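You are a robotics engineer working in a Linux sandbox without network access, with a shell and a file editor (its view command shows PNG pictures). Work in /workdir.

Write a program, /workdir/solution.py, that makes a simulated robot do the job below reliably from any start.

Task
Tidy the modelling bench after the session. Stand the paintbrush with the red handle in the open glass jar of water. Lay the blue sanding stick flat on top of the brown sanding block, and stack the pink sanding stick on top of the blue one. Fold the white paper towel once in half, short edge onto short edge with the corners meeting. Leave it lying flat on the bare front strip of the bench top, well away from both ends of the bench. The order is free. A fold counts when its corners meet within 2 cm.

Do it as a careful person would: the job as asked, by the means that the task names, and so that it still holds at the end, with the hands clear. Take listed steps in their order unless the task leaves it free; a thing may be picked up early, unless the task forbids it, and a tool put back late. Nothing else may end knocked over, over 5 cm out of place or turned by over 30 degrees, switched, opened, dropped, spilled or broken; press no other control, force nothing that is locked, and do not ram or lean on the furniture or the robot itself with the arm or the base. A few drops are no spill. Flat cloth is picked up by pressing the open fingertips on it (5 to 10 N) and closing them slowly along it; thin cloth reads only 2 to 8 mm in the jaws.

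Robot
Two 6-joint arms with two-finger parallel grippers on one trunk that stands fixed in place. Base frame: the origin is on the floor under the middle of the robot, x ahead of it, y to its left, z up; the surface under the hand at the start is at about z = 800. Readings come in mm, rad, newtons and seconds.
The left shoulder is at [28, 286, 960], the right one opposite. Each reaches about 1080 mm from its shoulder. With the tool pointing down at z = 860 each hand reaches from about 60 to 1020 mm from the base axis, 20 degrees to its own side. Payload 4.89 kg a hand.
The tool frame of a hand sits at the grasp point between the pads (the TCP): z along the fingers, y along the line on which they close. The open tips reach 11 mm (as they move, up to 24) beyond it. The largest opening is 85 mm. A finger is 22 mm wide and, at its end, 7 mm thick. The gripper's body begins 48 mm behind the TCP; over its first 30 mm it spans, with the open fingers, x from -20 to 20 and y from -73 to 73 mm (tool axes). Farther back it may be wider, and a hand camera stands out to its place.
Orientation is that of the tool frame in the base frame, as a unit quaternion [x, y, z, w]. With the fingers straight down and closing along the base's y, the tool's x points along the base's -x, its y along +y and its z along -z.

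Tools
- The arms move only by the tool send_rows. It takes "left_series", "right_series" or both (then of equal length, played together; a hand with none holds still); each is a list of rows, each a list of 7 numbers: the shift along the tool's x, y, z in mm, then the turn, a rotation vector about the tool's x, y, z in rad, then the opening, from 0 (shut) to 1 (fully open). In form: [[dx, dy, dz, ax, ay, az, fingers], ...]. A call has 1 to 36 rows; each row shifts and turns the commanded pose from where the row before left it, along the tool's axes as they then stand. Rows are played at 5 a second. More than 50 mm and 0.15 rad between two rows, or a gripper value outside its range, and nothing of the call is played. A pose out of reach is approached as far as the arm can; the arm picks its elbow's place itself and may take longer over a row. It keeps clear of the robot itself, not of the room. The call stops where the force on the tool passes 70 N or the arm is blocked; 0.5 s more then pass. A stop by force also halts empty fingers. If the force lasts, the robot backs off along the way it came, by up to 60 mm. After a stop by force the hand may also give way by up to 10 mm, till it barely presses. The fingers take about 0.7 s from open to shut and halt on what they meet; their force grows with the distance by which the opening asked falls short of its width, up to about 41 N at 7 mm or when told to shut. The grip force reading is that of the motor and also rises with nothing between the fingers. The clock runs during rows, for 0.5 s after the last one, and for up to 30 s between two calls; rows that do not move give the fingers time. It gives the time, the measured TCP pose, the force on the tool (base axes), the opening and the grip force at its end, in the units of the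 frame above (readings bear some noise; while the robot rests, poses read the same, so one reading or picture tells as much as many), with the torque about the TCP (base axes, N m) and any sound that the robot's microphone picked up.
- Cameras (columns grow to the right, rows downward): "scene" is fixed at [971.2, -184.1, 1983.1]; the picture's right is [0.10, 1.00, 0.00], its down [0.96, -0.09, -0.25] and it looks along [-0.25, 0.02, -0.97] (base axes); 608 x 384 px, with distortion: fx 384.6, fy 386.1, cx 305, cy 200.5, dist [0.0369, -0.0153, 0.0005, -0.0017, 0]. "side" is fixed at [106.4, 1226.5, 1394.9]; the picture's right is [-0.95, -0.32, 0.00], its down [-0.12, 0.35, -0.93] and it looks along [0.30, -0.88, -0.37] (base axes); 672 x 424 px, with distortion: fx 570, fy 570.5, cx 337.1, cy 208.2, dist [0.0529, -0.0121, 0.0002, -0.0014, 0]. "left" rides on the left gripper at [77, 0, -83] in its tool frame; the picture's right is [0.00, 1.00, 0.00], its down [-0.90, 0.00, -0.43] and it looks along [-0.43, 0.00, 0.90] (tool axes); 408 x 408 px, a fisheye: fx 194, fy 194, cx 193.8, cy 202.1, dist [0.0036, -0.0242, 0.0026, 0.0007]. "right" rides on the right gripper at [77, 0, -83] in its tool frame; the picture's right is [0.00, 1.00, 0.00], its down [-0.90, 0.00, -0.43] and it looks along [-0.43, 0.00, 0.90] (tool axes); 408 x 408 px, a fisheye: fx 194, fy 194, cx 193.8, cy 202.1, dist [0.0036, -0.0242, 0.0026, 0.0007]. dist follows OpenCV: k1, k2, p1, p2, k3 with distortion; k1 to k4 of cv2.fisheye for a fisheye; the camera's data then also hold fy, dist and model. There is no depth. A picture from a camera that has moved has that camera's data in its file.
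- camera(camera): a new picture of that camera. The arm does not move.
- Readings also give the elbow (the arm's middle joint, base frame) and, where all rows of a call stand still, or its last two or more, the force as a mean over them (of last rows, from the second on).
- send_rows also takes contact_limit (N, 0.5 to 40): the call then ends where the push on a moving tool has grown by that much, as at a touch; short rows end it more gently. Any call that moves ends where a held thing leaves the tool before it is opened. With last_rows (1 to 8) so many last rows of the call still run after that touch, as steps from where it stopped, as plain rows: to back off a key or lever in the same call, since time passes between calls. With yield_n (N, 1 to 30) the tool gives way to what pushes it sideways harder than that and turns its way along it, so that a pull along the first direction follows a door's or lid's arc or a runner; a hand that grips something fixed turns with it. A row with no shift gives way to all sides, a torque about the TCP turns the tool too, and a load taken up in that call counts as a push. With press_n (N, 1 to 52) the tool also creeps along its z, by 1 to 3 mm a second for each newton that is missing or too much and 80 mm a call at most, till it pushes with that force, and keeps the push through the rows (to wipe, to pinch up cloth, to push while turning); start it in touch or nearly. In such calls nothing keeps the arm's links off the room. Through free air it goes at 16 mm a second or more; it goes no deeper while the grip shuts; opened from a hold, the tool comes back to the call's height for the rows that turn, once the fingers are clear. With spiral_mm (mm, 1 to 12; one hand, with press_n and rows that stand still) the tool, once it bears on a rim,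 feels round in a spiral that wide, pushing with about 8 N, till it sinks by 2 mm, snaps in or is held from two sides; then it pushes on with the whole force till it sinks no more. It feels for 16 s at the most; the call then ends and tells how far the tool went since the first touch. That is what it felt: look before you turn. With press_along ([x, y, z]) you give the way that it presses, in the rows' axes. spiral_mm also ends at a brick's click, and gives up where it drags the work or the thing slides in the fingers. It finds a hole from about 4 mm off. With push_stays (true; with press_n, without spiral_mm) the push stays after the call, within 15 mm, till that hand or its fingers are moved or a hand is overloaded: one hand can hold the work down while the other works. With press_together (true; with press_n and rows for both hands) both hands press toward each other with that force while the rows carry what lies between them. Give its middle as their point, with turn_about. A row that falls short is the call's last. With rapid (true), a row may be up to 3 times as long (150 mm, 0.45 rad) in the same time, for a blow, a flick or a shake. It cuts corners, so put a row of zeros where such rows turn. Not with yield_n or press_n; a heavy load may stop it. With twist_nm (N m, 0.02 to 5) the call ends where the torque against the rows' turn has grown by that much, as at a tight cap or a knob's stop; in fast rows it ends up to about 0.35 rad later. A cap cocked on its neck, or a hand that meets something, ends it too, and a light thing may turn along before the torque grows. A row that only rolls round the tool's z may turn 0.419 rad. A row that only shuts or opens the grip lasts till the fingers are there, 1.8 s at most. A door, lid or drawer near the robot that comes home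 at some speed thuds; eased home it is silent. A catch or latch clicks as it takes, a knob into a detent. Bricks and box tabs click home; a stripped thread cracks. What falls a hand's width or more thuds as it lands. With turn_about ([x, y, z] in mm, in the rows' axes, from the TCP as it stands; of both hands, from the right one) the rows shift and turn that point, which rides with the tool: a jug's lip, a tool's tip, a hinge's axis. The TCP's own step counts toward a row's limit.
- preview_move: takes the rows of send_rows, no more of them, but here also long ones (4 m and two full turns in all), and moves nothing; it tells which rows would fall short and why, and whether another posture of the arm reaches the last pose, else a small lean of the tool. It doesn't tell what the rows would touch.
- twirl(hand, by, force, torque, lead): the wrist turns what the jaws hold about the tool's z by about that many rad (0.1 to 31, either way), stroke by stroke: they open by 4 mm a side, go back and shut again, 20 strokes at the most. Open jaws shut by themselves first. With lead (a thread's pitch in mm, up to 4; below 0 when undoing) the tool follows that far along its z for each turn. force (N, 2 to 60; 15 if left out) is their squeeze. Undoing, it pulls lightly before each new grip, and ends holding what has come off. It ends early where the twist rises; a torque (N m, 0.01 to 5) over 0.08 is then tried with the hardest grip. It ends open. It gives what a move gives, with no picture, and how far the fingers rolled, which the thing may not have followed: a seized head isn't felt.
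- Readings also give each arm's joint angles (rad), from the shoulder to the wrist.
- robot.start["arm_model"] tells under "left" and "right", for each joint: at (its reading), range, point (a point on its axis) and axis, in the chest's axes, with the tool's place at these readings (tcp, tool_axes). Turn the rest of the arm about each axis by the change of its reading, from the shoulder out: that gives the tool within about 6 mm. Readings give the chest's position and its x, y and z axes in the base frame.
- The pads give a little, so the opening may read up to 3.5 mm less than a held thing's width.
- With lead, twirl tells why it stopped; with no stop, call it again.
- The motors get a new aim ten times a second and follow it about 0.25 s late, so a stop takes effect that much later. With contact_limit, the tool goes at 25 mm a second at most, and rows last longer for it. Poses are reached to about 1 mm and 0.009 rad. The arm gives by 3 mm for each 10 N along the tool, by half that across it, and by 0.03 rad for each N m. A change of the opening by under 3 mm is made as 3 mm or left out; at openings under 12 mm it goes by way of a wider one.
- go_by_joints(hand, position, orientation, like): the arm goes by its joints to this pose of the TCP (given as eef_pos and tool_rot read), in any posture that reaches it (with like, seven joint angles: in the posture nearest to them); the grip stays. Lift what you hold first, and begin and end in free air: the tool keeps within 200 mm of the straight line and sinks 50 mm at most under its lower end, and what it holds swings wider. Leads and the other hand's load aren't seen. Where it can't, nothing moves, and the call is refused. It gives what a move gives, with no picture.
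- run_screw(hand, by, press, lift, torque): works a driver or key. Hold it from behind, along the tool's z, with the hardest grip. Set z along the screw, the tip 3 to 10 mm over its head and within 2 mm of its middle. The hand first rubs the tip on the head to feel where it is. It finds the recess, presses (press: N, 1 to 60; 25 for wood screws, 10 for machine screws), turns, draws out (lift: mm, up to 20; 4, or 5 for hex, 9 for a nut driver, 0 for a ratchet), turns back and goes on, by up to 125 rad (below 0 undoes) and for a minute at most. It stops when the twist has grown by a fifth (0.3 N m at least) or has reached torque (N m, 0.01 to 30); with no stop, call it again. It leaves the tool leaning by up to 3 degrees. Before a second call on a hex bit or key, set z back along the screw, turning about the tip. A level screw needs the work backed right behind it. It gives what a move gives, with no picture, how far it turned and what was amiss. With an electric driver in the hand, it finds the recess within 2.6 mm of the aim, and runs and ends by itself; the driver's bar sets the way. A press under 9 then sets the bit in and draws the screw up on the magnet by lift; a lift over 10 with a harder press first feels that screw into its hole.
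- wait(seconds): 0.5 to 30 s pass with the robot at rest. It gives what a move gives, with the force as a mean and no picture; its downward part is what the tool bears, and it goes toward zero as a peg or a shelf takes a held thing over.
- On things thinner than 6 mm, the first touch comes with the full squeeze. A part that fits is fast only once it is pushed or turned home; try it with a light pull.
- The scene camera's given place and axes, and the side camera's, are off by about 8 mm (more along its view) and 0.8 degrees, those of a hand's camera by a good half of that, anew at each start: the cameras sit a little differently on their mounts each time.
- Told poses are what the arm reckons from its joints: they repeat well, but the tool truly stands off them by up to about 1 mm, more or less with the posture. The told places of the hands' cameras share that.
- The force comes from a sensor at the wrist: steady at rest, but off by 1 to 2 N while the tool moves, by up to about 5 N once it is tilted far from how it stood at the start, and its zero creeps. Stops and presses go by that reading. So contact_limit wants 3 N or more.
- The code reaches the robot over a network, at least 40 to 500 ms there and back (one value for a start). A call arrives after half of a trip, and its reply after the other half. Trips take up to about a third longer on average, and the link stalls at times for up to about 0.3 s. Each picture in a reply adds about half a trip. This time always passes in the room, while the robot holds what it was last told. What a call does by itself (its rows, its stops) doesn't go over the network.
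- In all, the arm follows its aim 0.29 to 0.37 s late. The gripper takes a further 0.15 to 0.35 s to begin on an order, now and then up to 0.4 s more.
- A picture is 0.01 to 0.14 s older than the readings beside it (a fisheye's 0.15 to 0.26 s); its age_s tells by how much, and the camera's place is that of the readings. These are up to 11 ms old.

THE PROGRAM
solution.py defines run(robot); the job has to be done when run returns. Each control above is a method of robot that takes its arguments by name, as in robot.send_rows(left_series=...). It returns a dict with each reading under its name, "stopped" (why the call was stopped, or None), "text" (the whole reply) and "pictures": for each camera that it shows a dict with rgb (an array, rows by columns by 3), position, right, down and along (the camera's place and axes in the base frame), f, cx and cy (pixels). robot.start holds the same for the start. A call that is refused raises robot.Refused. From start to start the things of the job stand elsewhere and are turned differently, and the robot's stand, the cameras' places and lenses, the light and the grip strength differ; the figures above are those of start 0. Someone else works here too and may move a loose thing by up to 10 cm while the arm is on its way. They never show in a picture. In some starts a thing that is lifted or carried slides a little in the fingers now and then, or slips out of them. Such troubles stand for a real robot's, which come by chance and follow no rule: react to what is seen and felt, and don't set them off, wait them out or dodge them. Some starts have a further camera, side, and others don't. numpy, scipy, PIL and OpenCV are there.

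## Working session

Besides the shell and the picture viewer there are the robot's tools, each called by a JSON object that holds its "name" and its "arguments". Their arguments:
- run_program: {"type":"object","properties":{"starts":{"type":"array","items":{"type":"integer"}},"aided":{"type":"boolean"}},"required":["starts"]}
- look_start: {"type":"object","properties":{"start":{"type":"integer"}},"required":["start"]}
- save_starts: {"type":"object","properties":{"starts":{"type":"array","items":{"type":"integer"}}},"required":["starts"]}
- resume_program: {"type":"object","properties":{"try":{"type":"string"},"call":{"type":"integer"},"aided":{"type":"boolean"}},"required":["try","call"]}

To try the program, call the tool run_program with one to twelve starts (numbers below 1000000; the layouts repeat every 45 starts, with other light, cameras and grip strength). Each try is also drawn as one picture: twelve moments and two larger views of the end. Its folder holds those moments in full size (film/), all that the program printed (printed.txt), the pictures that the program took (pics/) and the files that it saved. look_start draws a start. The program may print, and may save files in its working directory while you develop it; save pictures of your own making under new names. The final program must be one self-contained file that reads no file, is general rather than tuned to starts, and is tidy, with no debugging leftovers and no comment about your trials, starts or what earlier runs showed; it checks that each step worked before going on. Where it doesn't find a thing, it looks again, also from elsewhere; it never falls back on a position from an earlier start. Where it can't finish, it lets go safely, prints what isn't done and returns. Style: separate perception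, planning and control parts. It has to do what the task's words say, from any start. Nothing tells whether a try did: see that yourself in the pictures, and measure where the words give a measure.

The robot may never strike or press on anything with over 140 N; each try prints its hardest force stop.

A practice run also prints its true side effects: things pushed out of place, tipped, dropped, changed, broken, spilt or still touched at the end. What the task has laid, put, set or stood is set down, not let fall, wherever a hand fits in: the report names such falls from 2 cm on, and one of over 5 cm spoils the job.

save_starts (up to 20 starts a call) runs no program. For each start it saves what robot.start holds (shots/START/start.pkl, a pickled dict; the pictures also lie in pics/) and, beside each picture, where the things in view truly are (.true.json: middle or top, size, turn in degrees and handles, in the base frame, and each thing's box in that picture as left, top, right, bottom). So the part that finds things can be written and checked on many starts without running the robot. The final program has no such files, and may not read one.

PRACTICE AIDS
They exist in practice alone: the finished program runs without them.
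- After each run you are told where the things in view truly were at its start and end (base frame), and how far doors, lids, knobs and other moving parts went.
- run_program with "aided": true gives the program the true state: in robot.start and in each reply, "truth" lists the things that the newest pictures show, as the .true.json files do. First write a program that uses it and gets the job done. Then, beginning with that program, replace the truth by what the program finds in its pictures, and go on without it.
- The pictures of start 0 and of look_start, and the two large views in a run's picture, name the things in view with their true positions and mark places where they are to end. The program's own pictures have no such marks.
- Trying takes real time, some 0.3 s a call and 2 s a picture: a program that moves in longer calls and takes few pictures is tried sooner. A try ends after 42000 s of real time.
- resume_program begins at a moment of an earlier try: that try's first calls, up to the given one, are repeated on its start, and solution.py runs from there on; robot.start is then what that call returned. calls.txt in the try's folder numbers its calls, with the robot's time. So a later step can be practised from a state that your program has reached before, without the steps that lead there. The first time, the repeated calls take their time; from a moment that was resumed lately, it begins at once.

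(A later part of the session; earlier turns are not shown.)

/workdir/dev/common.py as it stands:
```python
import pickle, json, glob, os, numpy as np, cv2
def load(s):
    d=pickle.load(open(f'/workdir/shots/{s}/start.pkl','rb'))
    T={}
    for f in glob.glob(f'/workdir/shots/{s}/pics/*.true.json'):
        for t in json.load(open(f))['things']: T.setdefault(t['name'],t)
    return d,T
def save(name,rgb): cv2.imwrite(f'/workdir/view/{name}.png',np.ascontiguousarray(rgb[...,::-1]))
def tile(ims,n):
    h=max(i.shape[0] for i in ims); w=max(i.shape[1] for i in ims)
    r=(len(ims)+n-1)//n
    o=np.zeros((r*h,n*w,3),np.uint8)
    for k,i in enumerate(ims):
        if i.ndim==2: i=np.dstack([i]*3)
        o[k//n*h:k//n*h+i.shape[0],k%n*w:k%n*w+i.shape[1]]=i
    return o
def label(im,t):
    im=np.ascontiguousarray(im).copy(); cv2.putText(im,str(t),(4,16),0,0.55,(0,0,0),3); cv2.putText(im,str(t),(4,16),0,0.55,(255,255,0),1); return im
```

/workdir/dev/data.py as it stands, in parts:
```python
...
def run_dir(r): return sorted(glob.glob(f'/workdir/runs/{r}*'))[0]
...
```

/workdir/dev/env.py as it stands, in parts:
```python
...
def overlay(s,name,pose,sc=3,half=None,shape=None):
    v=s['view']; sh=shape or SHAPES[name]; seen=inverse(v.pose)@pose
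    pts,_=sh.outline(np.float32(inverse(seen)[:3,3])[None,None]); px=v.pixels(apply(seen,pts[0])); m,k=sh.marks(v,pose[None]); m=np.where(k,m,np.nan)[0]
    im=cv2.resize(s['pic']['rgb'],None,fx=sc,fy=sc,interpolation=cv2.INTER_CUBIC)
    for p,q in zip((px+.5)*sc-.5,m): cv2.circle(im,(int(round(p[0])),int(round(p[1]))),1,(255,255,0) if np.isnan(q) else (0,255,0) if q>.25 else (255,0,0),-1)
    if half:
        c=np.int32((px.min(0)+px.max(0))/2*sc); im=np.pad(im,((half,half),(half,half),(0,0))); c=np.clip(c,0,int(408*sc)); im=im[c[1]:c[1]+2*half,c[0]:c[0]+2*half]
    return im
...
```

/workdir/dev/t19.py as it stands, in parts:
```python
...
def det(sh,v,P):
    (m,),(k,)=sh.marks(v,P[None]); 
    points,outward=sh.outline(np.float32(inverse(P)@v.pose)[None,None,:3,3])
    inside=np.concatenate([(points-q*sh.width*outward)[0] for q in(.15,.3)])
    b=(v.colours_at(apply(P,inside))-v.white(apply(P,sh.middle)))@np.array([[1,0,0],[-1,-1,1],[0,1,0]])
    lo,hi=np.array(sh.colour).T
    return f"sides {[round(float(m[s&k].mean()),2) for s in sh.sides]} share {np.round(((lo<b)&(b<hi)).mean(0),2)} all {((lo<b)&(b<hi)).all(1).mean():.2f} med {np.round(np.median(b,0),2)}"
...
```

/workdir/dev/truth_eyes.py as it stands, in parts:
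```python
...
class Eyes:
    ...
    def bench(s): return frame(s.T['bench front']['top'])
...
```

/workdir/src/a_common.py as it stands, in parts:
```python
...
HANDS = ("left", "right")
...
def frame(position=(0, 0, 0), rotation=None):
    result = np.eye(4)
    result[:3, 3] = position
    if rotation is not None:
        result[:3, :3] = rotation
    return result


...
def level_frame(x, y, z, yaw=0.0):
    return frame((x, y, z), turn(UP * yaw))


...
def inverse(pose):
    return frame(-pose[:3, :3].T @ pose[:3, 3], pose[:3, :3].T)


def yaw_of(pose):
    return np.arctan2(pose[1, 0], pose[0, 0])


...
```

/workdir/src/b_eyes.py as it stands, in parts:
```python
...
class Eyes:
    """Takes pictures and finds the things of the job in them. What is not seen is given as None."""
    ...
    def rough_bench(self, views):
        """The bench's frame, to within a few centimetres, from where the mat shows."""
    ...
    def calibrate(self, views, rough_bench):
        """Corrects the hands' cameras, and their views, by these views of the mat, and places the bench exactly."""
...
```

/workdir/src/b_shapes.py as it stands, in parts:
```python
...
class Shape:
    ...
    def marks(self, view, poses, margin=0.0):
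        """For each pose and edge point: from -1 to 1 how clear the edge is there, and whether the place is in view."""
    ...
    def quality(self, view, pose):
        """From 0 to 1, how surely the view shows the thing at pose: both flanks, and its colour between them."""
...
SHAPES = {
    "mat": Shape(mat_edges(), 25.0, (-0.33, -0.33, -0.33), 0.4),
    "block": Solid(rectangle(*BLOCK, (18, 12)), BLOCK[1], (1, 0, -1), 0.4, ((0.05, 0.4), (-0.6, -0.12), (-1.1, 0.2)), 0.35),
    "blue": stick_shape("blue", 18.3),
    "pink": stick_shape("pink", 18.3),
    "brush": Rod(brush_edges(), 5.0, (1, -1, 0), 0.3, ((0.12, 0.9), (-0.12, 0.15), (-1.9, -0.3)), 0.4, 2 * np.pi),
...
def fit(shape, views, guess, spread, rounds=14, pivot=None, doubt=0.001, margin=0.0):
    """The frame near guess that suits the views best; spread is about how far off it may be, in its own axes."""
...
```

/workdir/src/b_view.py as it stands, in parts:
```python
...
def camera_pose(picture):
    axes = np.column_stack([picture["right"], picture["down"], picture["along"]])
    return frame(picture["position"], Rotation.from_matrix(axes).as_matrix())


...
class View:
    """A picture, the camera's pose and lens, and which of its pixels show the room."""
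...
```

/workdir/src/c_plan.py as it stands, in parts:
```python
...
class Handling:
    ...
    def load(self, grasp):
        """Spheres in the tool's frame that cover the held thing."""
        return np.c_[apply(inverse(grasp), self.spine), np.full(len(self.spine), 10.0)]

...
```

```bash
cd /workdir; cat dev/env.py dev/data.py dev/mkcal.py dev/t19.py; ls runs/024_start2051 runs/024_start2051/pics | head -80; cat runs/024_start2051/printed.txt
```

```text
import sys,time
from data import *
from common import *
for _f in('a_common','b_view','b_shapes','b_eyes'):
    if os.path.exists(f'/workdir/src/{_f}.py'): exec(open(f'/workdir/src/{_f}.py').read())
def true_frame(name,t):
    if name=='towel':
        c=np.array(t['own_corners']); e=c[1]-c[0]+c[2]-c[3]; m=c.mean(0)
        return level_frame(m[0],m[1],800,np.arctan2(e[1],e[0]))
    f=level_frame(*t['centre'],np.radians(t['yaw']))
    if name=='brush': return f@frame((BRUSH_LENGTH/2,0,0))
    return raised(f,-t['size'][2]/2)
def views_of(run):
    S=shots(run); mount={s['cam']:inverse(tool_pose(s['state'],s['cam']))@camera_pose(s['pic']) for s in S if s['i']==0 and s['cam'] in HANDS}
    for s in S:
        c=s['cam']
        s['view']=View(s['pic'],camera_pose(s['pic']),camera_pose(s['pic'])@inverse(mount[c]),s['state'][c+'_grip_width']) if c in HANDS else View(s['pic'],camera_pose(s['pic']))
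    return S
def topview(s,F,hx,hy,res):
    v=s['view']; X,Y=np.meshgrid(np.arange(hx,-hx,-res),np.arange(hy,-hy,-res),indexing='ij')
    P=apply(inverse(v.pose)@F,np.stack([X,Y,0*X],-1))
    return cv2.remap(s['pic']['rgb'],v.pixels(P).astype(np.float32),None,cv2.INTER_CUBIC)
def cal_views(r):
    cal=pickle.load(open('/workdir/dev/cal.pkl','rb')); S=views_of(r)
    for s in S:
        if s['cam'] in HANDS: s['view'].pose=s['view'].pose@cal[r,s['cam']]
    return S
def overlay(s,name,pose,sc=3,half=None,shape=None):
    v=s['view']; sh=shape or SHAPES[name]; seen=inverse(v.pose)@pose
    pts,_=sh.outline(np.float32(inverse(seen)[:3,3])[None,None]); px=v.pixels(apply(seen,pts[0])); m,k=sh.marks(v,pose[None]); m=np.where(k,m,np.nan)[0]
    im=cv2.resize(s['pic']['rgb'],None,fx=sc,fy=sc,interpolation=cv2.INTER_CUBIC)
    for p,q in zip((px+.5)*sc-.5,m): cv2.circle(im,(int(round(p[0])),int(round(p[1]))),1,(255,255,0) if np.isnan(q) else (0,255,0) if q>.25 else (255,0,0),-1)
    if half:
        c=np.int32((px.min(0)+px.max(0))/2*sc); im=np.pad(im,((half,half),(half,half),(0,0))); c=np.clip(c,0,int(408*sc)); im=im[c[1]:c[1]+2*half,c[0]:c[0]+2*half]
    return im
def vis(sh,v,F): return sh.marks(v,F[None])[1].mean()
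def true_pose(n,t,v):
    sh=SHAPES[n]; F=level_frame(*t['centre'],np.radians(t['yaw'])); tl=np.radians(t['tilt'])
    if t['tilt']>150: tl=np.pi-tl
    back=frame((93.5,0,0)) if n=='brush' else frame((0,0,-4))
    return max([F@frame((0,0,0),turn((0,k*tl,0)))@back for k in(1,-1)],key=lambda f:sh.score([v],f[None],2)[0])
def eyes_of(r):
    e=Eyes.__new__(Eyes); e.bench=pickle.load(open('/workdir/dev/cal.pkl','rb'))[r,'bench']; return e
def body(sh,view,pose):
    points,outward=sh.outline(np.float32(inverse(pose)@view.pose)[None,None,:3,3])
    inside=np.concatenate([(points-k*sh.width*outward)[0] for k in(.15,.3)])
    b=(view.colours_at(apply(pose,inside))-view.white(apply(pose,sh.middle)))@np.array([[1,0,0],[-1,-1,1],[0,1,0]])
    return np.round(np.median(b,0),2) if len(b) else None
import pickle,glob,os,json,numpy as np,cv2
from scipy.spatial.transform import Rotation
NAMES={'blue':'medium sanding stick','pink':'fine sanding stick','block':'coarse sanding block','jar':'rinse jar','brush':'wide brush','towel':'paper towel'}
def run_dir(r): return sorted(glob.glob(f'/workdir/runs/{r}*'))[0]
def shots(r):
    """list of dict(id,cam,pic,state,truth(all known, newest),fresh(names in this reply))"""
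    d=run_dir(r); L=pickle.load(open(d+'/log.pkl','rb'))
    d=d+'/pics' if glob.glob(d+'/pics/*.png') else d.replace('/runs/','/keep/')
    fs=sorted(glob.glob(d+'/*.png')); first=[f for f in fs if os.path.basename(f).startswith('000')]; rest=[f for f in fs if f not in first]
    out=[]; T={}; state=L[0][2]
    for i,(n,kw,rep) in enumerate(L):
        fresh={t['name']:t for t in rep.get('truth',[])}
        if n in('start','camera'): T={**T,**fresh}
        if 'left_eef_pos' in rep: state=rep
        for cam,p in rep.get('pictures',{}).items():
            f=d+f'/000_{cam}.png' if n=='start' else rest.pop(0)
            assert f.endswith(cam+'.png'),(f,cam)
            p=dict(p); p['rgb']=np.ascontiguousarray(cv2.imread(f)[...,::-1])
            out.append(dict(id=int(os.path.basename(f)[:3]),cam=cam,pic=p,state=state,truth=T,fresh=fresh,i=i))
    return out
def runs(*ns): return [os.path.basename(p) for n in ns for p in sorted(glob.glob(f'/workdir/runs/{n:03d}_*'))]
# mkcal.py N.. : mount calibration of each try of these runs, kept in cal.pkl
from env import *
cal=pickle.load(open('cal.pkl','rb'))
for r in runs(*map(int,sys.argv[1:])):
    if (r,'left') in cal: continue
    S=views_of(r); H=[s for s in S if s['cam'] in HANDS and s['i']>0][:6]
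    V={h:[s['view'] for s in H if s['cam']==h] for h in HANDS}
    e=Eyes.__new__(Eyes); e.errors=dict.fromkeys(HANDS,np.eye(4))
    e.calibrate(V,e.rough_bench([s['view'] for s in S if s['i']==0]))
    for h in HANDS: cal[r,h]=e.errors[h]
    cal[r,'bench']=e.bench; print(r,np.round(e.bench[:3,3],1))
pickle.dump(cal,open('cal.pkl','wb'))
from env import *
def det(sh,v,P):
    (m,),(k,)=sh.marks(v,P[None]); 
    points,outward=sh.outline(np.float32(inverse(P)@v.pose)[None,None,:3,3])
    inside=np.concatenate([(points-q*sh.width*outward)[0] for q in(.15,.3)])
    b=(v.colours_at(apply(P,inside))-v.white(apply(P,sh.middle)))@np.array([[1,0,0],[-1,-1,1],[0,1,0]])
    lo,hi=np.array(sh.colour).T
    return f"sides {[round(float(m[s&k].mean()),2) for s in sh.sides]} share {np.round(((lo<b)&(b<hi)).mean(0),2)} all {((lo<b)&(b<hi)).all(1).mean():.2f} med {np.round(np.median(b,0),2)}"
if __name__=='__main__':
  for r in runs(12):
    S=[s for s in cal_views(r) if s['cam'] in HANDS]
    for n,sel in (('jar',lambda s:s['truth'][NAMES['brush']]['centre'][2]==883),('pink',lambda s:s['truth'][NAMES['pink']]['centre'][2]==844)):
      c=0
      for s in S:
        if NAMES[n] not in s['fresh'] or not sel(s): continue
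        F=true_frame(n,s['fresh'][NAMES[n]]); sh=SHAPES[n]; v=s['view']; d=np.linalg.norm(v.pose[:3,3]-F[:3,3])
        if d>350 or vis(sh,v,F)<.7 or np.linalg.norm((v.pose[:2,3]-F[:2,3]))>120: continue
        P=fit(sh,[v],F,(3,3,0,0,0,.02*(n!='jar'))); c+=1
        if c<=3: print(r[9:],n,s['i'],f"d{d:.0f} e{apart(P,F):.1f}",det(sh,v,P))
runs/024_start2051:
calls.txt
film
film.png
pics
printed.txt
solution.py

runs/024_start2051/pics:
000_left.json
000_left.png
000_right.json
000_right.png
000_scene.json
000_scene.png
000_side.json
000_side.png
003_left.json
003_left.png
004_right.json
004_right.png
007_left.json
007_left.png
008_right.json
008_right.png
011_left.json
011_left.png
012_right.json
012_right.png
015_left.json
015_left.png
016_right.json
016_right.png
020_left.json
020_left.png
023_left.json
023_left.png
030_left.json
030_left.png
034_left.json
034_left.png
036_left.json
036_left.png
042_left.json
042_left.png
045_left.json
045_left.png
047_left.json
047_left.png
055_left.json
055_left.png
058_left.json
058_left.png
060_left.json
060_left.png
066_left.json
066_left.png
070_right.json
070_right.png
073_right.json
073_right.png
076_left.json
076_left.png
077_right.json
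077_right.png
079_left.json
079_left.png
080_right.json
080_right.png
089_right.json
089_right.png
091_right.json
091_right.png
095_left.json
095_left.png
096_right.json
096_right.png
098_left.json
098_left.png
099_right.json
Setback: the paper towel is not where it was
Setback: the paper towel is not where it was
Setback: the paper towel is not where it was
Setback: the paper towel is not where it was
Setback: the paper towel is not where it was
Setback: the paper towel is not where it was
Setback: the paper towel is not where it was
Setback: the paper towel is not where it was
Setback: the paper towel is not where it was
Setback: the paper towel is not where it was
The bench is tidy.
```

```bash
cd /workdir; cat src/c_plan.py src/d_control.py
```

```text
def other_hand(hand):
    return HANDS[1 - HANDS.index(hand)]


def backed_off(pose, distance):
    return shifted(pose, -pose[:3, 2] * distance)


class Handling:
    """How a long, thin thing is taken from the bench. A grasp is the tool's frame in the thing's frame."""

    def __init__(self, width, opening, squeeze, ends, floor, spare, choices):
        self.width, self.opening, self.squeeze, self.floor, self.spare = width, opening, squeeze, floor, spare
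        self.spine = np.array([(x, 0, floor + 4) for x in np.linspace(*ends, 9)])
        self.costs = np.array([choice[0] for choice in choices])
        # The jaws may come down askew; shutting, they line the thing up.
        self.approaches = np.array([self.grasp(x, yaw + skew, lean) for _, x, yaw, skew, lean in choices])
        self.grasps = np.array([self.grasp(x, yaw, lean) for _, x, yaw, _, lean in choices])

    def grasp(self, x, yaw, lean):
        """The fingertips' lowest corners stay just above what the thing lies on."""
        height = self.floor + self.spare + FINGER_HALF_WIDTH * abs(np.sin(lean))
        return tool_at((x, 0, height), tool_axes(yaw, lean), self.width)

    def load(self, grasp):
        """Spheres in the tool's frame that cover the held thing."""
        return np.c_[apply(inverse(grasp), self.spine), np.full(len(self.spine), 10.0)]

    def crowding(self, thing, others):
        """For each approach, a cost if an open finger would come down on one of the other things' points."""
        others = others[others[:, 2] > thing[2, 3] + self.floor + 0.5]
        tips = np.array([(x, side * (self.opening / 2 + 4), tip_reach(self.opening), 0) for x in (-7, 7) for side in (-1, 1)])
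        tips = placed_spheres(thing @ self.approaches, tips)
        gaps = np.linalg.norm(tips[:, :, None, :2] - others[:, :2], axis=-1).min((1, 2), initial=99)
        return np.clip(14 - gaps, 0, 8) * 0.6


# Leaning the tool along a stick lengthens the arm's reach.
STICK_HANDLING = Handling(STICK[1], 44.0, 11.0, (-STICK[0] / 2, STICK[0] / 2), 0.0, 1.0, [
    (abs(lean) * (4 if lean > 0 else 6) + abs(x) / 20, x, yaw, 0, lean)
    for yaw in (0, np.pi) for lean in (0, 0.15, 0.3, 0.45, -0.15, -0.3) for x in (0, 15, -15, 30, -30)])
# The brush is held behind its middle, the camera towards the bristles.
BRUSH_HANDLING = Handling(6.0, 26.0, 3.5, (-BRUSH_LENGTH, 0), -BRUSH_RADIUS, 0.1, [
    (abs(lean - 0.3) * 3 + min(abs(x + 110) / 12, 2) + abs(skew) * 6, x, 0, skew, lean)
    for lean in (0.3, 0, 0.5, -0.3) for x in (-110, -120, -132, -90, -60) for skew in (0, 0.2, -0.2)])
HANDLINGS = {"blue": STICK_HANDLING, "pink": STICK_HANDLING, "brush": BRUSH_HANDLING}
RELAY_COST = 2.5
SAFE_HEIGHT = 95.0
TIGHTEST = -5.0  # the least clearance at a goal; clearances are reckoned with a margin
# The brush on its way into the jar: its tip's offset from the jar's axis, its tip's height, and its slant.
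DIP_STAGES = [(0, JAR_HEIGHT + 35, 0.33), (0, JAR_HEIGHT + 13, 0.33), (0, JAR_HEIGHT - 5, 0.33),
              (12, 22, 0.36), (14, JAR_FLOOR + 3, 0.38)]


def top_points(name, pose):
    """Points that cover a thing's upper face."""
    if name == "brush":
        return apply(pose, [(x, 0, BRUSH_RADIUS) for x in np.linspace(-BRUSH_LENGTH, 0, 30)])
    size = {"block": BLOCK, "towel": TOWEL, "jar": (100, 100, JAR_HEIGHT)}.get(name, STICK)
    return apply(pose, footprint(size, 7.0) + UP * size[2])


def rests_on(stick, base, height, along, across):
    """Whether a stick lies level at this height above the frame base, within along and across of its middle."""
    x, y, z = (inverse(base) @ stick)[:3, 3]
    return abs(stick[2, 2]) > np.cos(0.1) and abs(z - height) < 4 and abs(x) < along and abs(y) < across


def stacked(upper, lower):
    """Whether one stick lies squarely on the other."""
    return rests_on(upper, lower, STICK[2], 25, 5) and abs(wrap(yaw_of(upper) - yaw_of(lower), np.pi)) < 0.12


def stands(brush):
    return brush[2, 0] < -0.6


def shift_between(a, b):
    """How far a hand's width of a thing has gone from one frame to the other."""
    return apart(a, b) + 60 * abs(wrap(yaw_of(a) - yaw_of(b)))


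def places_on_block(block):
    """(cost, frame) for a stick on the middle of the block, best along it."""
    top = raised(block, BLOCK[2])
    return [(abs(np.sin(yaw)) * 2, top @ level_frame(0, 0, 0, yaw)) for yaw in np.arange(24) * np.pi / 12]


def places_on_stick(stick):
    return [(0.0, raised(stick, STICK[2]) @ level_frame(0, 0, 0, yaw)) for yaw in (0, np.pi)]


PINCH_OPENING = 52.0
PINCH_INSET = 16.0   # from the towel's long edges
PINCH_AIM = -2.0     # along the towel: the half that ends on top loses less length in the fold
FOLD_RETREAT = (30.0, 0.0, 22.0)


def towel_grips(crease, height, opening=0.0, lean=0.0):
    """Each hand's pose with its fingertips above the frame crease, closing along its x, the camera outward."""
    poses = {}
    for hand, side in zip(HANDS, (1, -1)):
        axes = turn((0, lean, 0)) @ tool_axes(side * np.pi / 2)
        poses[hand] = crease @ tool_at((0, side * (TOWEL[1] / 2 - PINCH_INSET), height), axes, opening)
    return poses


def fold_paths(place, hang):
    """Each hand's path that lays the towel, its halves hanging this far, down as a folded sheet around place.

    The ends are first dragged lightly over the bench until both trail, or one of them might roll under.
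    """
    profile = (-185, -170, -35, 44), (hang + 12, hang + 1, hang - 16, 8)
    xs = np.interp(PATH_SHARES, (0, 1), (profile[0][0], profile[0][-1]))
    grips = [towel_grips(place @ frame((x, 0, 0)), np.interp(x, *profile), lean=0.7 * share) for x, share in zip(xs, PATH_SHARES)]
    return {hand: np.array([grip[hand] for grip in grips]) for hand in HANDS}


class Planner:
    """Chooses grasps, places and routes that the arms can reach and that keep clear of the room."""

    def __init__(self, start):
        chest = np.array(start["chest position"])
        self.arms = {hand: Arm(hand, start["arm_model"][hand], chest) for hand in HANDS}
        self.bench = None
        self.jar = None
        self.brush_in_jar = False
        self.random = np.random.default_rng(0)

    def home(self, hand):
        """Where a hand waits, clear of the other arm's work."""
        side = self.arms[hand].side
        return frame((400, side * 520, BENCH_Z + 270), tool_axes(np.pi + side * 0.3))

    # ---- room to move

    def can_follow(self, hand, track):
        """Whether the arm reaches the end of a track without having to wind its wrist round."""
        joints, slack, _ = self.arms[hand].solve(track)
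        return slack[-1] > 0.025 and np.abs(np.diff(joints[:, 5])).max(initial=0) < 1.0

    def clearance(self, hand, poses, opening, load=None, other=None):
        """For each pose, how far arm and load stay from the room and from the other arm; far below zero out of reach."""
        poses = np.asarray(poses)
        arm = self.arms[hand]
        reached = arm.solve(poses)[1] > 0.01
        result = np.outer(np.where(reached, 1, -1), (1000.0, 1000.0))
        if not reached.any():
            return result
        wrist, forearm, rest = arm.spheres(poses[reached], opening)
        bulky = wrist[:, wrist[0, :, 3] > 12]
        if load is not None:
            wrist = np.concatenate([wrist, placed_spheres(poses[reached], load)], 1)
        moving = np.concatenate([wrist, forearm], 1)
        result[reached, 0] = np.minimum.reduce([(self.room_distance(moving[..., :3]) - moving[..., 3]).min(1),
                                                (bulky[..., 2] - bulky[..., 3]).min(1) - BENCH_Z + 10, sphere_gap(wrist, rest)])
        if other is not None:
            others = other[reached] if other.ndim == 3 else other[None]
            their_arm = np.concatenate(self.arms[other_hand(hand)].spheres(others, FULL_OPENING), 1)
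            result[reached, 1] = sphere_gap(moving[:, moving[0, :, 3] > 9], their_arm[:, their_arm[0, :, 3] > 12]) - 10
        return result

    def room_distance(self, points):
        distances = [box_distance(points, box) for box in STAND]
        if self.bench is not None:
            on_bench = apply(inverse(self.bench), points)
            distances += [box_distance(on_bench, box) for box in KEEP_OUT]
        if self.jar is not None:
            off = points - self.jar[:3, 3]
            beside = np.linalg.norm(off[..., :2], axis=-1)
            # The jar's place is known better than the furniture's, so it needs less margin.
            distances.append(np.hypot(np.maximum(beside - JAR_RADIUS, 0), np.maximum(off[..., 2] - JAR_HEIGHT, 0)) + 6)
            if self.brush_in_jar:
                distances.append(np.hypot(np.maximum(beside - 90, 0), np.maximum(off[..., 2] - BRUSH_LENGTH, 0)))
        return np.minimum.reduce(distances)

    def penalty(self, hand, poses, opening):
        """For each pose, a cost of working there: nothing where there is room, endless where there is none."""
        poses = np.asarray(poses)
        flat = poses.reshape(-1, 4, 4)
        gap = self.clearance(hand, flat, opening, other=self.home(other_hand(hand))).min(1)
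        joints, slack, _ = self.arms[hand].solve(flat)
        cost = np.maximum(0, 30 - gap) / 10 + np.maximum(0, 0.2 - slack) * 6 + np.maximum(0, 0.65 - joints[:, 2]) * 5
        return np.where((gap < 10) | (slack < 0.05) | (joints[:, 2] < 0.38), np.inf, cost).reshape(poses.shape[:-2])

    def visit_penalty(self, hand, poses, opening):
        """The penalty for coming down to each pose from above."""
        above = np.array(poses)
        above[..., 2, 3] += 75
        return np.maximum(self.penalty(hand, poses, opening), self.penalty(hand, above, opening))

    def routes(self, starts, goals, opening, load=None):
        """Moves, each with the rows of one hand or both, that take the hands to their goals."""
        if len(goals) == 2:
            together = {hand: self.route(hand, starts[hand], goals[hand], opening) for hand in HANDS}
            rows = np.arange(max(map(len, together.values())))
            left, right = (track[np.minimum(rows, len(track) - 1)] for track in together.values())
            if self.clearance("left", left, opening, other=right)[:, 1].min() > TIGHTEST:
                return [together]
        for order in itertools.permutations(goals):
            poses, moves = dict(starts), []
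            try:
                for hand in order:
                    moves.append({hand: self.route(hand, poses[hand], goals[hand], opening, load, poses[other_hand(hand)])})
                    poses[hand] = goals[hand]
                return moves
            except NoWay:
                continue
        raise NoWay("there is no free way for the " + " and the ".join(goals) + " hand")

    def route(self, hand, start, goal, opening, load=None, other=None):
        """The rows from start to goal: up to a safe height, across, and down."""
        step = 45.0 if load is None else 35.0
        at_start, at_goal = self.clearance(hand, [start, goal], opening, load, other)
        needed = np.clip(np.minimum(at_start, np.maximum(at_goal, TIGHTEST)), -100, 15) - 3
        for across in self.crossings(hand, start, goal, opening, load):
            spin = self.arms[hand].solve(across)[0][:, 5]
            if np.abs(np.diff(spin)).max() > 1.0:
                continue
            legs = [blend(start, across[0]), across, blend(across[-1], goal)]
            if all(np.all(self.clearance(hand, leg, opening, load, other) >= needed) for leg in legs):
                moving = [leg for leg in legs if np.abs(leg - leg[0]).max() > 1e-3] or legs[:1]
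                return np.concatenate([in_rows(leg, step) for leg in moving])
        raise NoWay(f"no free way for the {hand} hand")

    def crossings(self, hand, start, goal, opening, load):
        """Paths from above start to above goal, the best first. A load goes low over the bare strip if it can."""
        low_points = np.array([(0, 0, tip_reach(opening), 0)] if load is None else load)

        def lifted(path, extra, may_go_low=False):
            points = placed_spheres(path, low_points)[..., :3]
            floor = self.carrying_height(points) if may_go_low else SAFE_HEIGHT
            height = path[:, 2, 3] + np.maximum(BENCH_Z + floor + extra - points[..., 2], 0).max(1)
            height = ndimage.uniform_filter1d(ndimage.maximum_filter1d(height, 5, mode="nearest"), 5, mode="nearest")
            return np.array([raised(pose, z - pose[2, 3]) for pose, z in zip(path, height)])

        def lane(x):
            return [np.r_[x, end[1:3, 3]] for end in (start, goal)]

        windings = (0, 1, -1)
        if load is not None and abs(start[1, 3] - goal[1, 3]) > 120:
            for x, winding in itertools.product((50, 0, 100), windings):
                yield lifted(blend(start, goal, lane(self.bench[0, 3] + x), winding), 0, True)
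        for extra in (0, 55, 125):
            for winding in windings:
                yield lifted(blend(start, goal, (), winding), extra, load is not None)
            yield lifted(self.arms[hand].swing(start, goal), extra)
            for x, winding in itertools.product((480, 580), windings):
                yield lifted(blend(start, goal, lane(x), winding), extra)

    def carrying_height(self, points):
        """How high above the bench these points of a load have to be."""
        on_bench = apply(inverse(self.bench), points)
        heights = np.where(on_bench[..., 0] < STRIP_HALF[0] + 20, 35.0, 62.0)
        near_jar = self.jar is None or np.linalg.norm((points - self.jar[:3, 3])[..., :2], axis=-1) < 120
        return np.where(near_jar, SAFE_HEIGHT, heights)

    def viewpoint(self, hand, point, height, yaw=np.pi, earlier=()):
        """A pose from which the hand's camera looks down on point, its fingers out of the way, apart from earlier poses."""
        outward = unit((point - self.arms[hand].base) * (1, 1, 0))
        costs, poses = [], []
        swings = np.arange(-6, 6) * np.pi / 6
        for swing, lean, out, up in itertools.product(swings, (0, 0.25, 0.5), (0, -60, 60, -120, 120, -200), (0, 60)):
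            camera_side = turn(UP * (yaw + swing))[:, 0]
            tip = np.r_[point[:2], BENCH_Z + height + up] + outward * out - camera_side * 25
            poses.append(tool_at(tip, tool_axes(yaw + swing, np.sign(camera_side @ outward) * lean)))
            baseline = min([90] + [apart(poses[-1] @ frame(CAMERA), pose @ frame(CAMERA)) for pose in earlier])
            costs.append(abs(swing) * 0.5 + lean * 2 + (abs(out) + up) / 60 + (90 - baseline) / 20)
        costs = costs + self.penalty(hand, poses, FULL_OPENING)
        if not np.isfinite(costs.min()):
            raise NoWay(f"no place for the {hand} hand to look from")
        return poses[costs.argmin()]

    # ---- errands: taking a thing from where it lies to where it belongs

    def errand(self, handling, thing, others, finish, relays, setbacks):
        """(hand, approach, grasp, relay): the best way to take thing so that the errand can be finished.

        finish(hand, grasps) gives the cost of finishing with each grasp. Where it is better to lay the
        thing down first, on one of the (cost, frame) relays, and to take it anew, relay is that frame.
        The more setbacks there have been, the more the choice varies.
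        """
        def by_hand(cost):
            return np.array([cost(hand) for hand in HANDS])

        def taking(place):
            return by_hand(lambda hand: self.visit_penalty(hand, place @ handling.approaches, handling.opening)) + handling.costs

        take = taking(thing) + handling.crowding(thing, others) + self.random.random(len(handling.costs)) * setbacks
        onward = by_hand(lambda hand: finish(hand, handling.grasps))
        best, chosen = take + onward, None
        for cost, relay in sorted(relays, key=lambda option: option[0]):
            if take.min() + RELAY_COST + cost + (onward + handling.costs).min() >= best.min():
                break
            lay = by_hand(lambda hand: self.visit_penalty(hand, relay @ handling.grasps, handling.opening))
            total = take + lay + RELAY_COST + cost + (taking(relay) + onward).min()
            if total.min() < best.min():
                best, chosen = total, relay
        if not np.isfinite(best.min()):
            raise NoWay("no hand can take it there")
        hand, index = np.unravel_index(best.argmin(), best.shape)
        return HANDS[hand], handling.approaches[index], handling.grasps[index], chosen

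    def relays(self, handling, side, others):
        """(cost, frame) of free places on the front strip, on this side (1: left), to lay a thing down."""
        places = []
        middle = frame(-handling.spine.mean(0) * (1, 0, 0) - UP * handling.floor)
        for x, y, yaw in itertools.product((0, 50, -50), (170, 230, 290, 360), np.arange(8) * np.pi / 4):
            place = self.bench @ level_frame(x, 50 + side * y, 0, yaw) @ middle
            spine = apply(place, handling.spine)
            free = np.linalg.norm(spine[:, None, :2] - others[:, :2], axis=-1).min(initial=99) > 45
            if free and np.abs(apply(inverse(self.bench), spine)[:, 0]).max() < STRIP_HALF[0] - 8:
                places.append((abs(x) / 200 + (y - 170) / 200, place))
        return places

    def best_place(self, hand, handling, grasps, places):
        """For each grasp, the least cost of laying the thing on one of the (cost, frame) places, and that frame."""
        if not places:
            raise NoWay("there is no free place to lay it down")
        frames = np.array([place for _, place in places])
        costs = self.visit_penalty(hand, frames[None] @ np.asarray(grasps)[:, None], handling.opening)
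        costs = costs + [cost for cost, _ in places]
        return costs.min(1), frames[costs.argmin(1)]

    def beside(self, hand, goal, width, load):
        """A pose above goal and a little aside, from where the camera sees a thing of this width past the held stick."""
        back = -unit(goal[:3, 0] * (1, 1, 0))
        poses = [shifted(goal, goal[:3, 1] * side * (width / 2 + 32) + back * away + UP * 55)
                 for away in (35, 0) for side in (1, -1)]
        poses.append(raised(goal, 70))
        tightness = np.maximum(0, 8 - self.clearance(hand, poses, STICK[1], load).min(1)) / 3
        return poses[(self.penalty(hand, poses, STICK[1]) + tightness + (0, 0, 1, 1, 9)).argmin()]

    def fold_place(self, towel, others):
        """The frame on the front strip where the towel is best laid down folded: near, free and in both arms' reach."""
        costs, places = [], []
        for x, y in itertools.product((25, 10, -5), np.arange(-150, 151, 25)):
            place = level_frame(self.bench[0, 3] + x, y, BENCH_Z)
            covered = np.all(np.abs(apply(inverse(place), others) + (60, 0, 0)) < (140, TOWEL[1] / 2 + 15, 99), 1).any()
            reach = max(self.penalty(hand, [*path[::10], shifted(path[-1], FOLD_RETREAT)], 0.0).max()
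                        for hand, path in fold_paths(place, 115).items())
            costs.append(reach + (25 - x) / 30 + abs(y - towel[1, 3]) / 150 + 10 * covered)
            places.append(place)
        if not np.isfinite(min(costs)):
            raise NoWay("there is no room to lay the towel down")
        return places[np.argmin(costs)]

    def dip_heading(self, hand, grasps):
        """For each grasp, the least cost of standing the brush in the jar, and the side to do it from."""
        towards_base = self.arms[hand].base - self.jar[:3, 3]
        swings = np.arange(-8, 8) * np.pi / 8
        headings = np.arctan2(towards_base[1], towards_base[0]) + swings
        distinct, index = np.unique(grasps, axis=0, return_inverse=True)
        stages = np.array([[brush_in_jar(self.jar, heading, *DIP_STAGES[k]) for k in (0, -1)] for heading in headings])
        costs = self.penalty(hand, stages[None] @ distinct[:, None, None], BRUSH_HANDLING.opening).max(2)
        costs = costs + np.abs(swings) * 0.3 + 3.0 * (hand == "left")
        return costs.min(1)[index.ravel()], headings[costs.argmin(1)][index.ravel()]


# ======================================================================================
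# 4. Control
# ======================================================================================

class Hands:
    """Moves the arms along tracks of tool frames and works the grippers."""

    def __init__(self, robot, planner):
        self.robot, self.planner = robot, planner
        self.state = robot.start
        self.asked = {hand: min(self.width(hand), FULL_OPENING) for hand in HANDS}

    def pose(self, hand):
        return tool_pose(self.state, hand)

    def width(self, hand):
        return self.state[hand + "_grip_width"]

    def play(self, tracks, openings=None, **options):
        """Plays a track for each given hand, together, while the openings change evenly. Tells why it stopped."""
        count = max(len(track) for track in tracks.values())
        grips = {hand: np.linspace(self.asked[hand], (openings or {}).get(hand, self.asked[hand]), count + 1)[1:]
                 for hand in tracks}
        for first in range(0, count, 36):
            rows = {hand + "_series": [] for hand in tracks}
            for hand, track in tracks.items():
                before = self.pose(hand)
                for index in range(first, min(first + 36, count)):
                    after = track[min(index, len(track) - 1)]
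                    self.asked[hand] = grips[hand][index]
                    rows[hand + "_series"].append(row_between(before, after, self.asked[hand]))
                    before = after
            try:
                self.state = self.robot.send_rows(**rows, **options)
            except self.robot.Refused as refusal:
                raise Trouble(f"a move was refused: {refusal}") from refusal
            if self.state["stopped"]:
                return self.state["stopped"]
        return None

    def follow(self, tracks, openings=None):
        """Plays tracks through free air and makes sure that the hands have arrived."""
        stopped = self.play(tracks, openings)
        if stopped:
            raise Trouble(stopped)
        for hand, track in tracks.items():
            self.check_arrival(hand, track[-1], 8)

    def check_arrival(self, hand, goal, tolerance):
        if np.linalg.norm(self.pose(hand)[:3, 3] - goal[:3, 3]) > tolerance:
            raise Trouble(f"the {hand} hand fell short")

    def straight(self, hand, goal, step):
        track = glide(self.pose(hand), goal, step)
        if not self.planner.can_follow(hand, track):
            raise NoWay(f"the {hand} hand cannot go straight there")
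        return track

    def line(self, goals, step=25.0, opening=None):
        """Straight moves of one hand or both."""
        self.follow({hand: self.straight(hand, goal, step) for hand, goal in goals.items()},
                    None if opening is None else dict.fromkeys(goals, opening))

    def travel(self, goals, opening=None, load=None):
        """Takes hands to far poses over the things on the bench; load is what a single hand carries."""
        widest = max([opening or 0.0] + [self.width(hand) for hand in goals])
        for tracks in self.planner.routes({hand: self.pose(hand) for hand in HANDS}, goals, widest, load):
            self.follow(tracks, None if opening is None else dict.fromkeys(tracks, opening))

    def make_room(self, hand):
        """Sends the other hand home; this one goes too if it is in the way."""
        other = other_hand(hand)
        if apart(self.pose(other), self.planner.home(other)) > 30:
            try:
                self.travel({other: self.planner.home(other)})
            except NoWay:
                self.travel({each: self.planner.home(each) for each in HANDS})

    def grip(self, hands, opening, rows=1):
        self.follow({hand: [self.pose(hand)] * rows for hand in hands}, dict.fromkeys(hands, opening))

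    def pinch(self):
        """Both hands press their open fingertips on the cloth under them and shut them slowly; tells whether both hold it."""
        for rows, opening in ((8, PINCH_OPENING), (12, 0.0)):
            tracks = {hand: [self.pose(hand) @ frame((0.025 * row * (opening == 0), 0, 0)) for row in range(1, rows + 1)]
                      for hand in HANDS}
            stopped = self.play(tracks, dict.fromkeys(HANDS, opening), press_n=8.0)
            if stopped:
                raise Trouble(stopped)
        return self.hold_cloth()

    def hold_cloth(self):
        return all(0.5 < self.width(hand) < 12 for hand in HANDS)

    def feel(self, hand, goal, force=3.5, step=2.5):
        """Goes slowly towards goal until the hand touches something; tells whether it did."""
        stopped = self.play({hand: self.straight(hand, goal, step)}, contact_limit=force)
        if stopped and "as much as was asked" not in stopped:
            raise Trouble(stopped)
        if not stopped:
            self.check_arrival(hand, goal, 4)
        return bool(stopped)

    def feel_down(self, hand, depth, force=3.5):
        return self.feel(hand, raised(self.pose(hand), -depth), force)

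    def withdraw(self, hand, opening):
        """Draws an empty hand out backwards from what it has let go, and lifts it."""
        with suppress(NoWay):
            self.line({hand: backed_off(self.pose(hand), 45)}, step=15)
        self.line({hand: raised(self.pose(hand), 45)}, opening=opening)


def row_between(before, after, opening):
    step = inverse(before) @ after
    return [*map(float, step[:3, 3]), *map(float, Rotation.from_matrix(step[:3, :3]).as_rotvec()),
            float(np.clip(opening / FULL_OPENING, 0, 1))]
```

```bash
cd /workdir; head -c 900 runs/024_start2051/pics/079_left.json; echo; sed -n '1,6p;72,92p' runs/024_start2051/calls.txt | cut -c1-200; ls keep | tail -12; nproc
```

```text
{"position": [407.7, 137.9, 963.7], "right": [0.9978, 0.065, -0.0058], "down": [0.0613, -0.9021, 0.4271], "along": [0.0225, -0.4266, -0.9042], "f": 194.0, "cx": 193.8, "cy": 202.1, "fy": 194.0, "dist": [0.0036, -0.0242, 0.0026, 0.0007], "model": "fisheye", "age_s": 0.197}
1 5.0 s send_rows
2 5.4 s camera
3 5.9 s camera
4 10.7 s send_rows
5 11.0 s camera
6 11.6 s camera
72 181.6 s send_rows
73 185.9 s send_rows
74 186.3 s camera
75 186.8 s camera
76 189.2 s send_rows
77 189.6 s camera
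78 190.1 s camera
79 192.5 s send_rows
80 194.2 s send_rows
81 196.4 s send_rows
82 198.8 s send_rows
83 203.2 s send_rows
84 206.2 s send_rows
85 206.6 s camera
86 211.5 s send_rows
87 211.9 s camera
88 219.8 s send_rows
89 224.8 s send_rows
90 225.1 s camera
91 225.7 s camera
92 227.9 s send_rows
023_start1077
023_start1078
024_start2029
024_start2031
024_start2033
024_start2034
024_start2044
024_start2047
024_start2048
024_start2050
024_start2051
024_start2069
2
```

```bash
cd /workdir/dev; cat > raw.py <<'E'
# loader for tries without a log: views from pics/*.png + .json
from env import *
from t19 import det
def raw_pics(r):
    d=f'/workdir/keep/{r}'
    if not os.path.isdir(d): d=run_dir(r)+'/pics'
    out={}
    for f in sorted(glob.glob(d+'/*.png')):
        b=os.path.basename(f)[:-4]
        if not os.path.exists(f[:-4]+'.json'): continue
        p=json.load(open(f[:-4]+'.json')); p['rgb']=np.ascontiguousarray(cv2.imread(f)[...,::-1]); out[b]=p
    return out
def mount_of(p):
    s=np.array([-0.43,0,0.9]); 
    return frame((77,0,-83),Rotation.from_matrix(np.column_stack([(0,1,0),(-0.9036,0,-0.4284),(-0.4284,0,0.9036)])).as_matrix())
class Raw:
    def __init__(s,r):
        s.r=r; s.P=raw_pics(r); s.err=dict.fromkeys(HANDS,np.eye(4))
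        f='/workdir/dev/rawcal.pkl'; C=pickle.load(open(f,'rb')) if os.path.exists(f) else {}
        s.eyes=e=Eyes.__new__(Eyes); e.errors=dict.fromkeys(HANDS,np.eye(4))
        if r not in C:
            H=[k for k in s.P if not k.startswith('000') and k[4:] in HANDS][:6]
            V={h:[s.view(k) for k in H if k[4:]==h] for h in HANDS}
            e.calibrate(V,e.rough_bench([s.view(k) for k in s.P if k.startswith('000')]))
            C[r]=(e.errors,e.bench); pickle.dump(C,open(f,'wb'))
        e.errors,e.bench=C[r]; s.err=e.errors
    def view(s,k,opening=85.):
        p=s.P[k]; c=k[4:]; told=camera_pose(p)
        v=View(p,told@s.err[c],told@inverse(mount_of(p)),opening) if c in HANDS else View(p,told)
        v.pic=p; v.key=k
        return v
def ov(v,name,pose,sc=2,shape=None,half=None): return overlay(dict(view=v,pic=v.pic),name,pose,sc,half,shape)
def save(ims,name='a',cols=2):
    ims=list(ims)
    while len(ims)%cols: ims.append(np.zeros_like(ims[0]))
    cv2.imwrite(f'/workdir/view/{name}.png',np.vstack([np.hstack(ims[i:i+cols]) for i in range(0,len(ims),cols)])[...,::-1])
E
cat > t53.py <<'E'
from raw import *
R=Raw('024_start2051'); print(np.round(R.eyes.bench[:3,3],1),{h:np.round(R.err[h][:3,3],1) for h in HANDS})
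T=level_frame(420,0,800,np.radians(3.5)); sh=SHAPES['towel']; ims=[]
for ks in (('076_left','077_right'),('079_left','080_right')):
    V=[R.view(k,52) for k in ks]
    P=fit(sh,V,T,(6,5,0,0,0,.05)); print(ks,np.round(P[:2,3],1),round(np.degrees(yaw_of(P)),2))
    for v in V:
        print(' ',v.key,round(sh.quality(v,P),2),det(sh,v,P),[round(float(sh.marks(v,P[None])[1][0][s].mean()),2) for s in sh.sides]); ims.append(ov(v,'towel',P))
save(ims)
E
python t53.py
```

```text
[393.8 -50.  800. ] {'left': array([-0. , -0. ,  9.5]), 'right': array([ 1.8,  2.7, -1.3])}
('076_left', '077_right') [4.19e+02 2.00e-01] 3.6
  076_left 0.45 sides [0.72, 0.67, 0.45, 0.65, 0.98, 0.48] share [1. 1. 1.] all 1.00 med [-0.01 -0.    0.02] [1.0, 1.0, 0.56, 0.52, 0.92, 1.0]
  077_right 0.52 sides [0.62, 0.54, 0.73, 0.73, 0.9, 0.52] share [1. 1. 1.] all 1.00 med [-0.   -0.    0.02] [0.56, 0.52, 1.0, 1.0, 1.0, 1.0]
('079_left', '080_right') [420.5   0.5] 3.72
  079_left 0.14 sides [0.75, 0.56, 0.45, 0.53, 0.96, 0.14] share [1. 1. 1.] all 1.00 med [-0.   -0.01  0.  ] [1.0, 1.0, 0.48, 0.41, 0.78, 0.92]
  080_right 0.14 sides [0.57, 0.49, 0.68, 0.73, 0.89, 0.14] share [1. 1. 1.] all 1.00 med [ 0.   -0.01 -0.03] [0.44, 0.44, 1.0, 1.0, 0.67, 0.75]
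```

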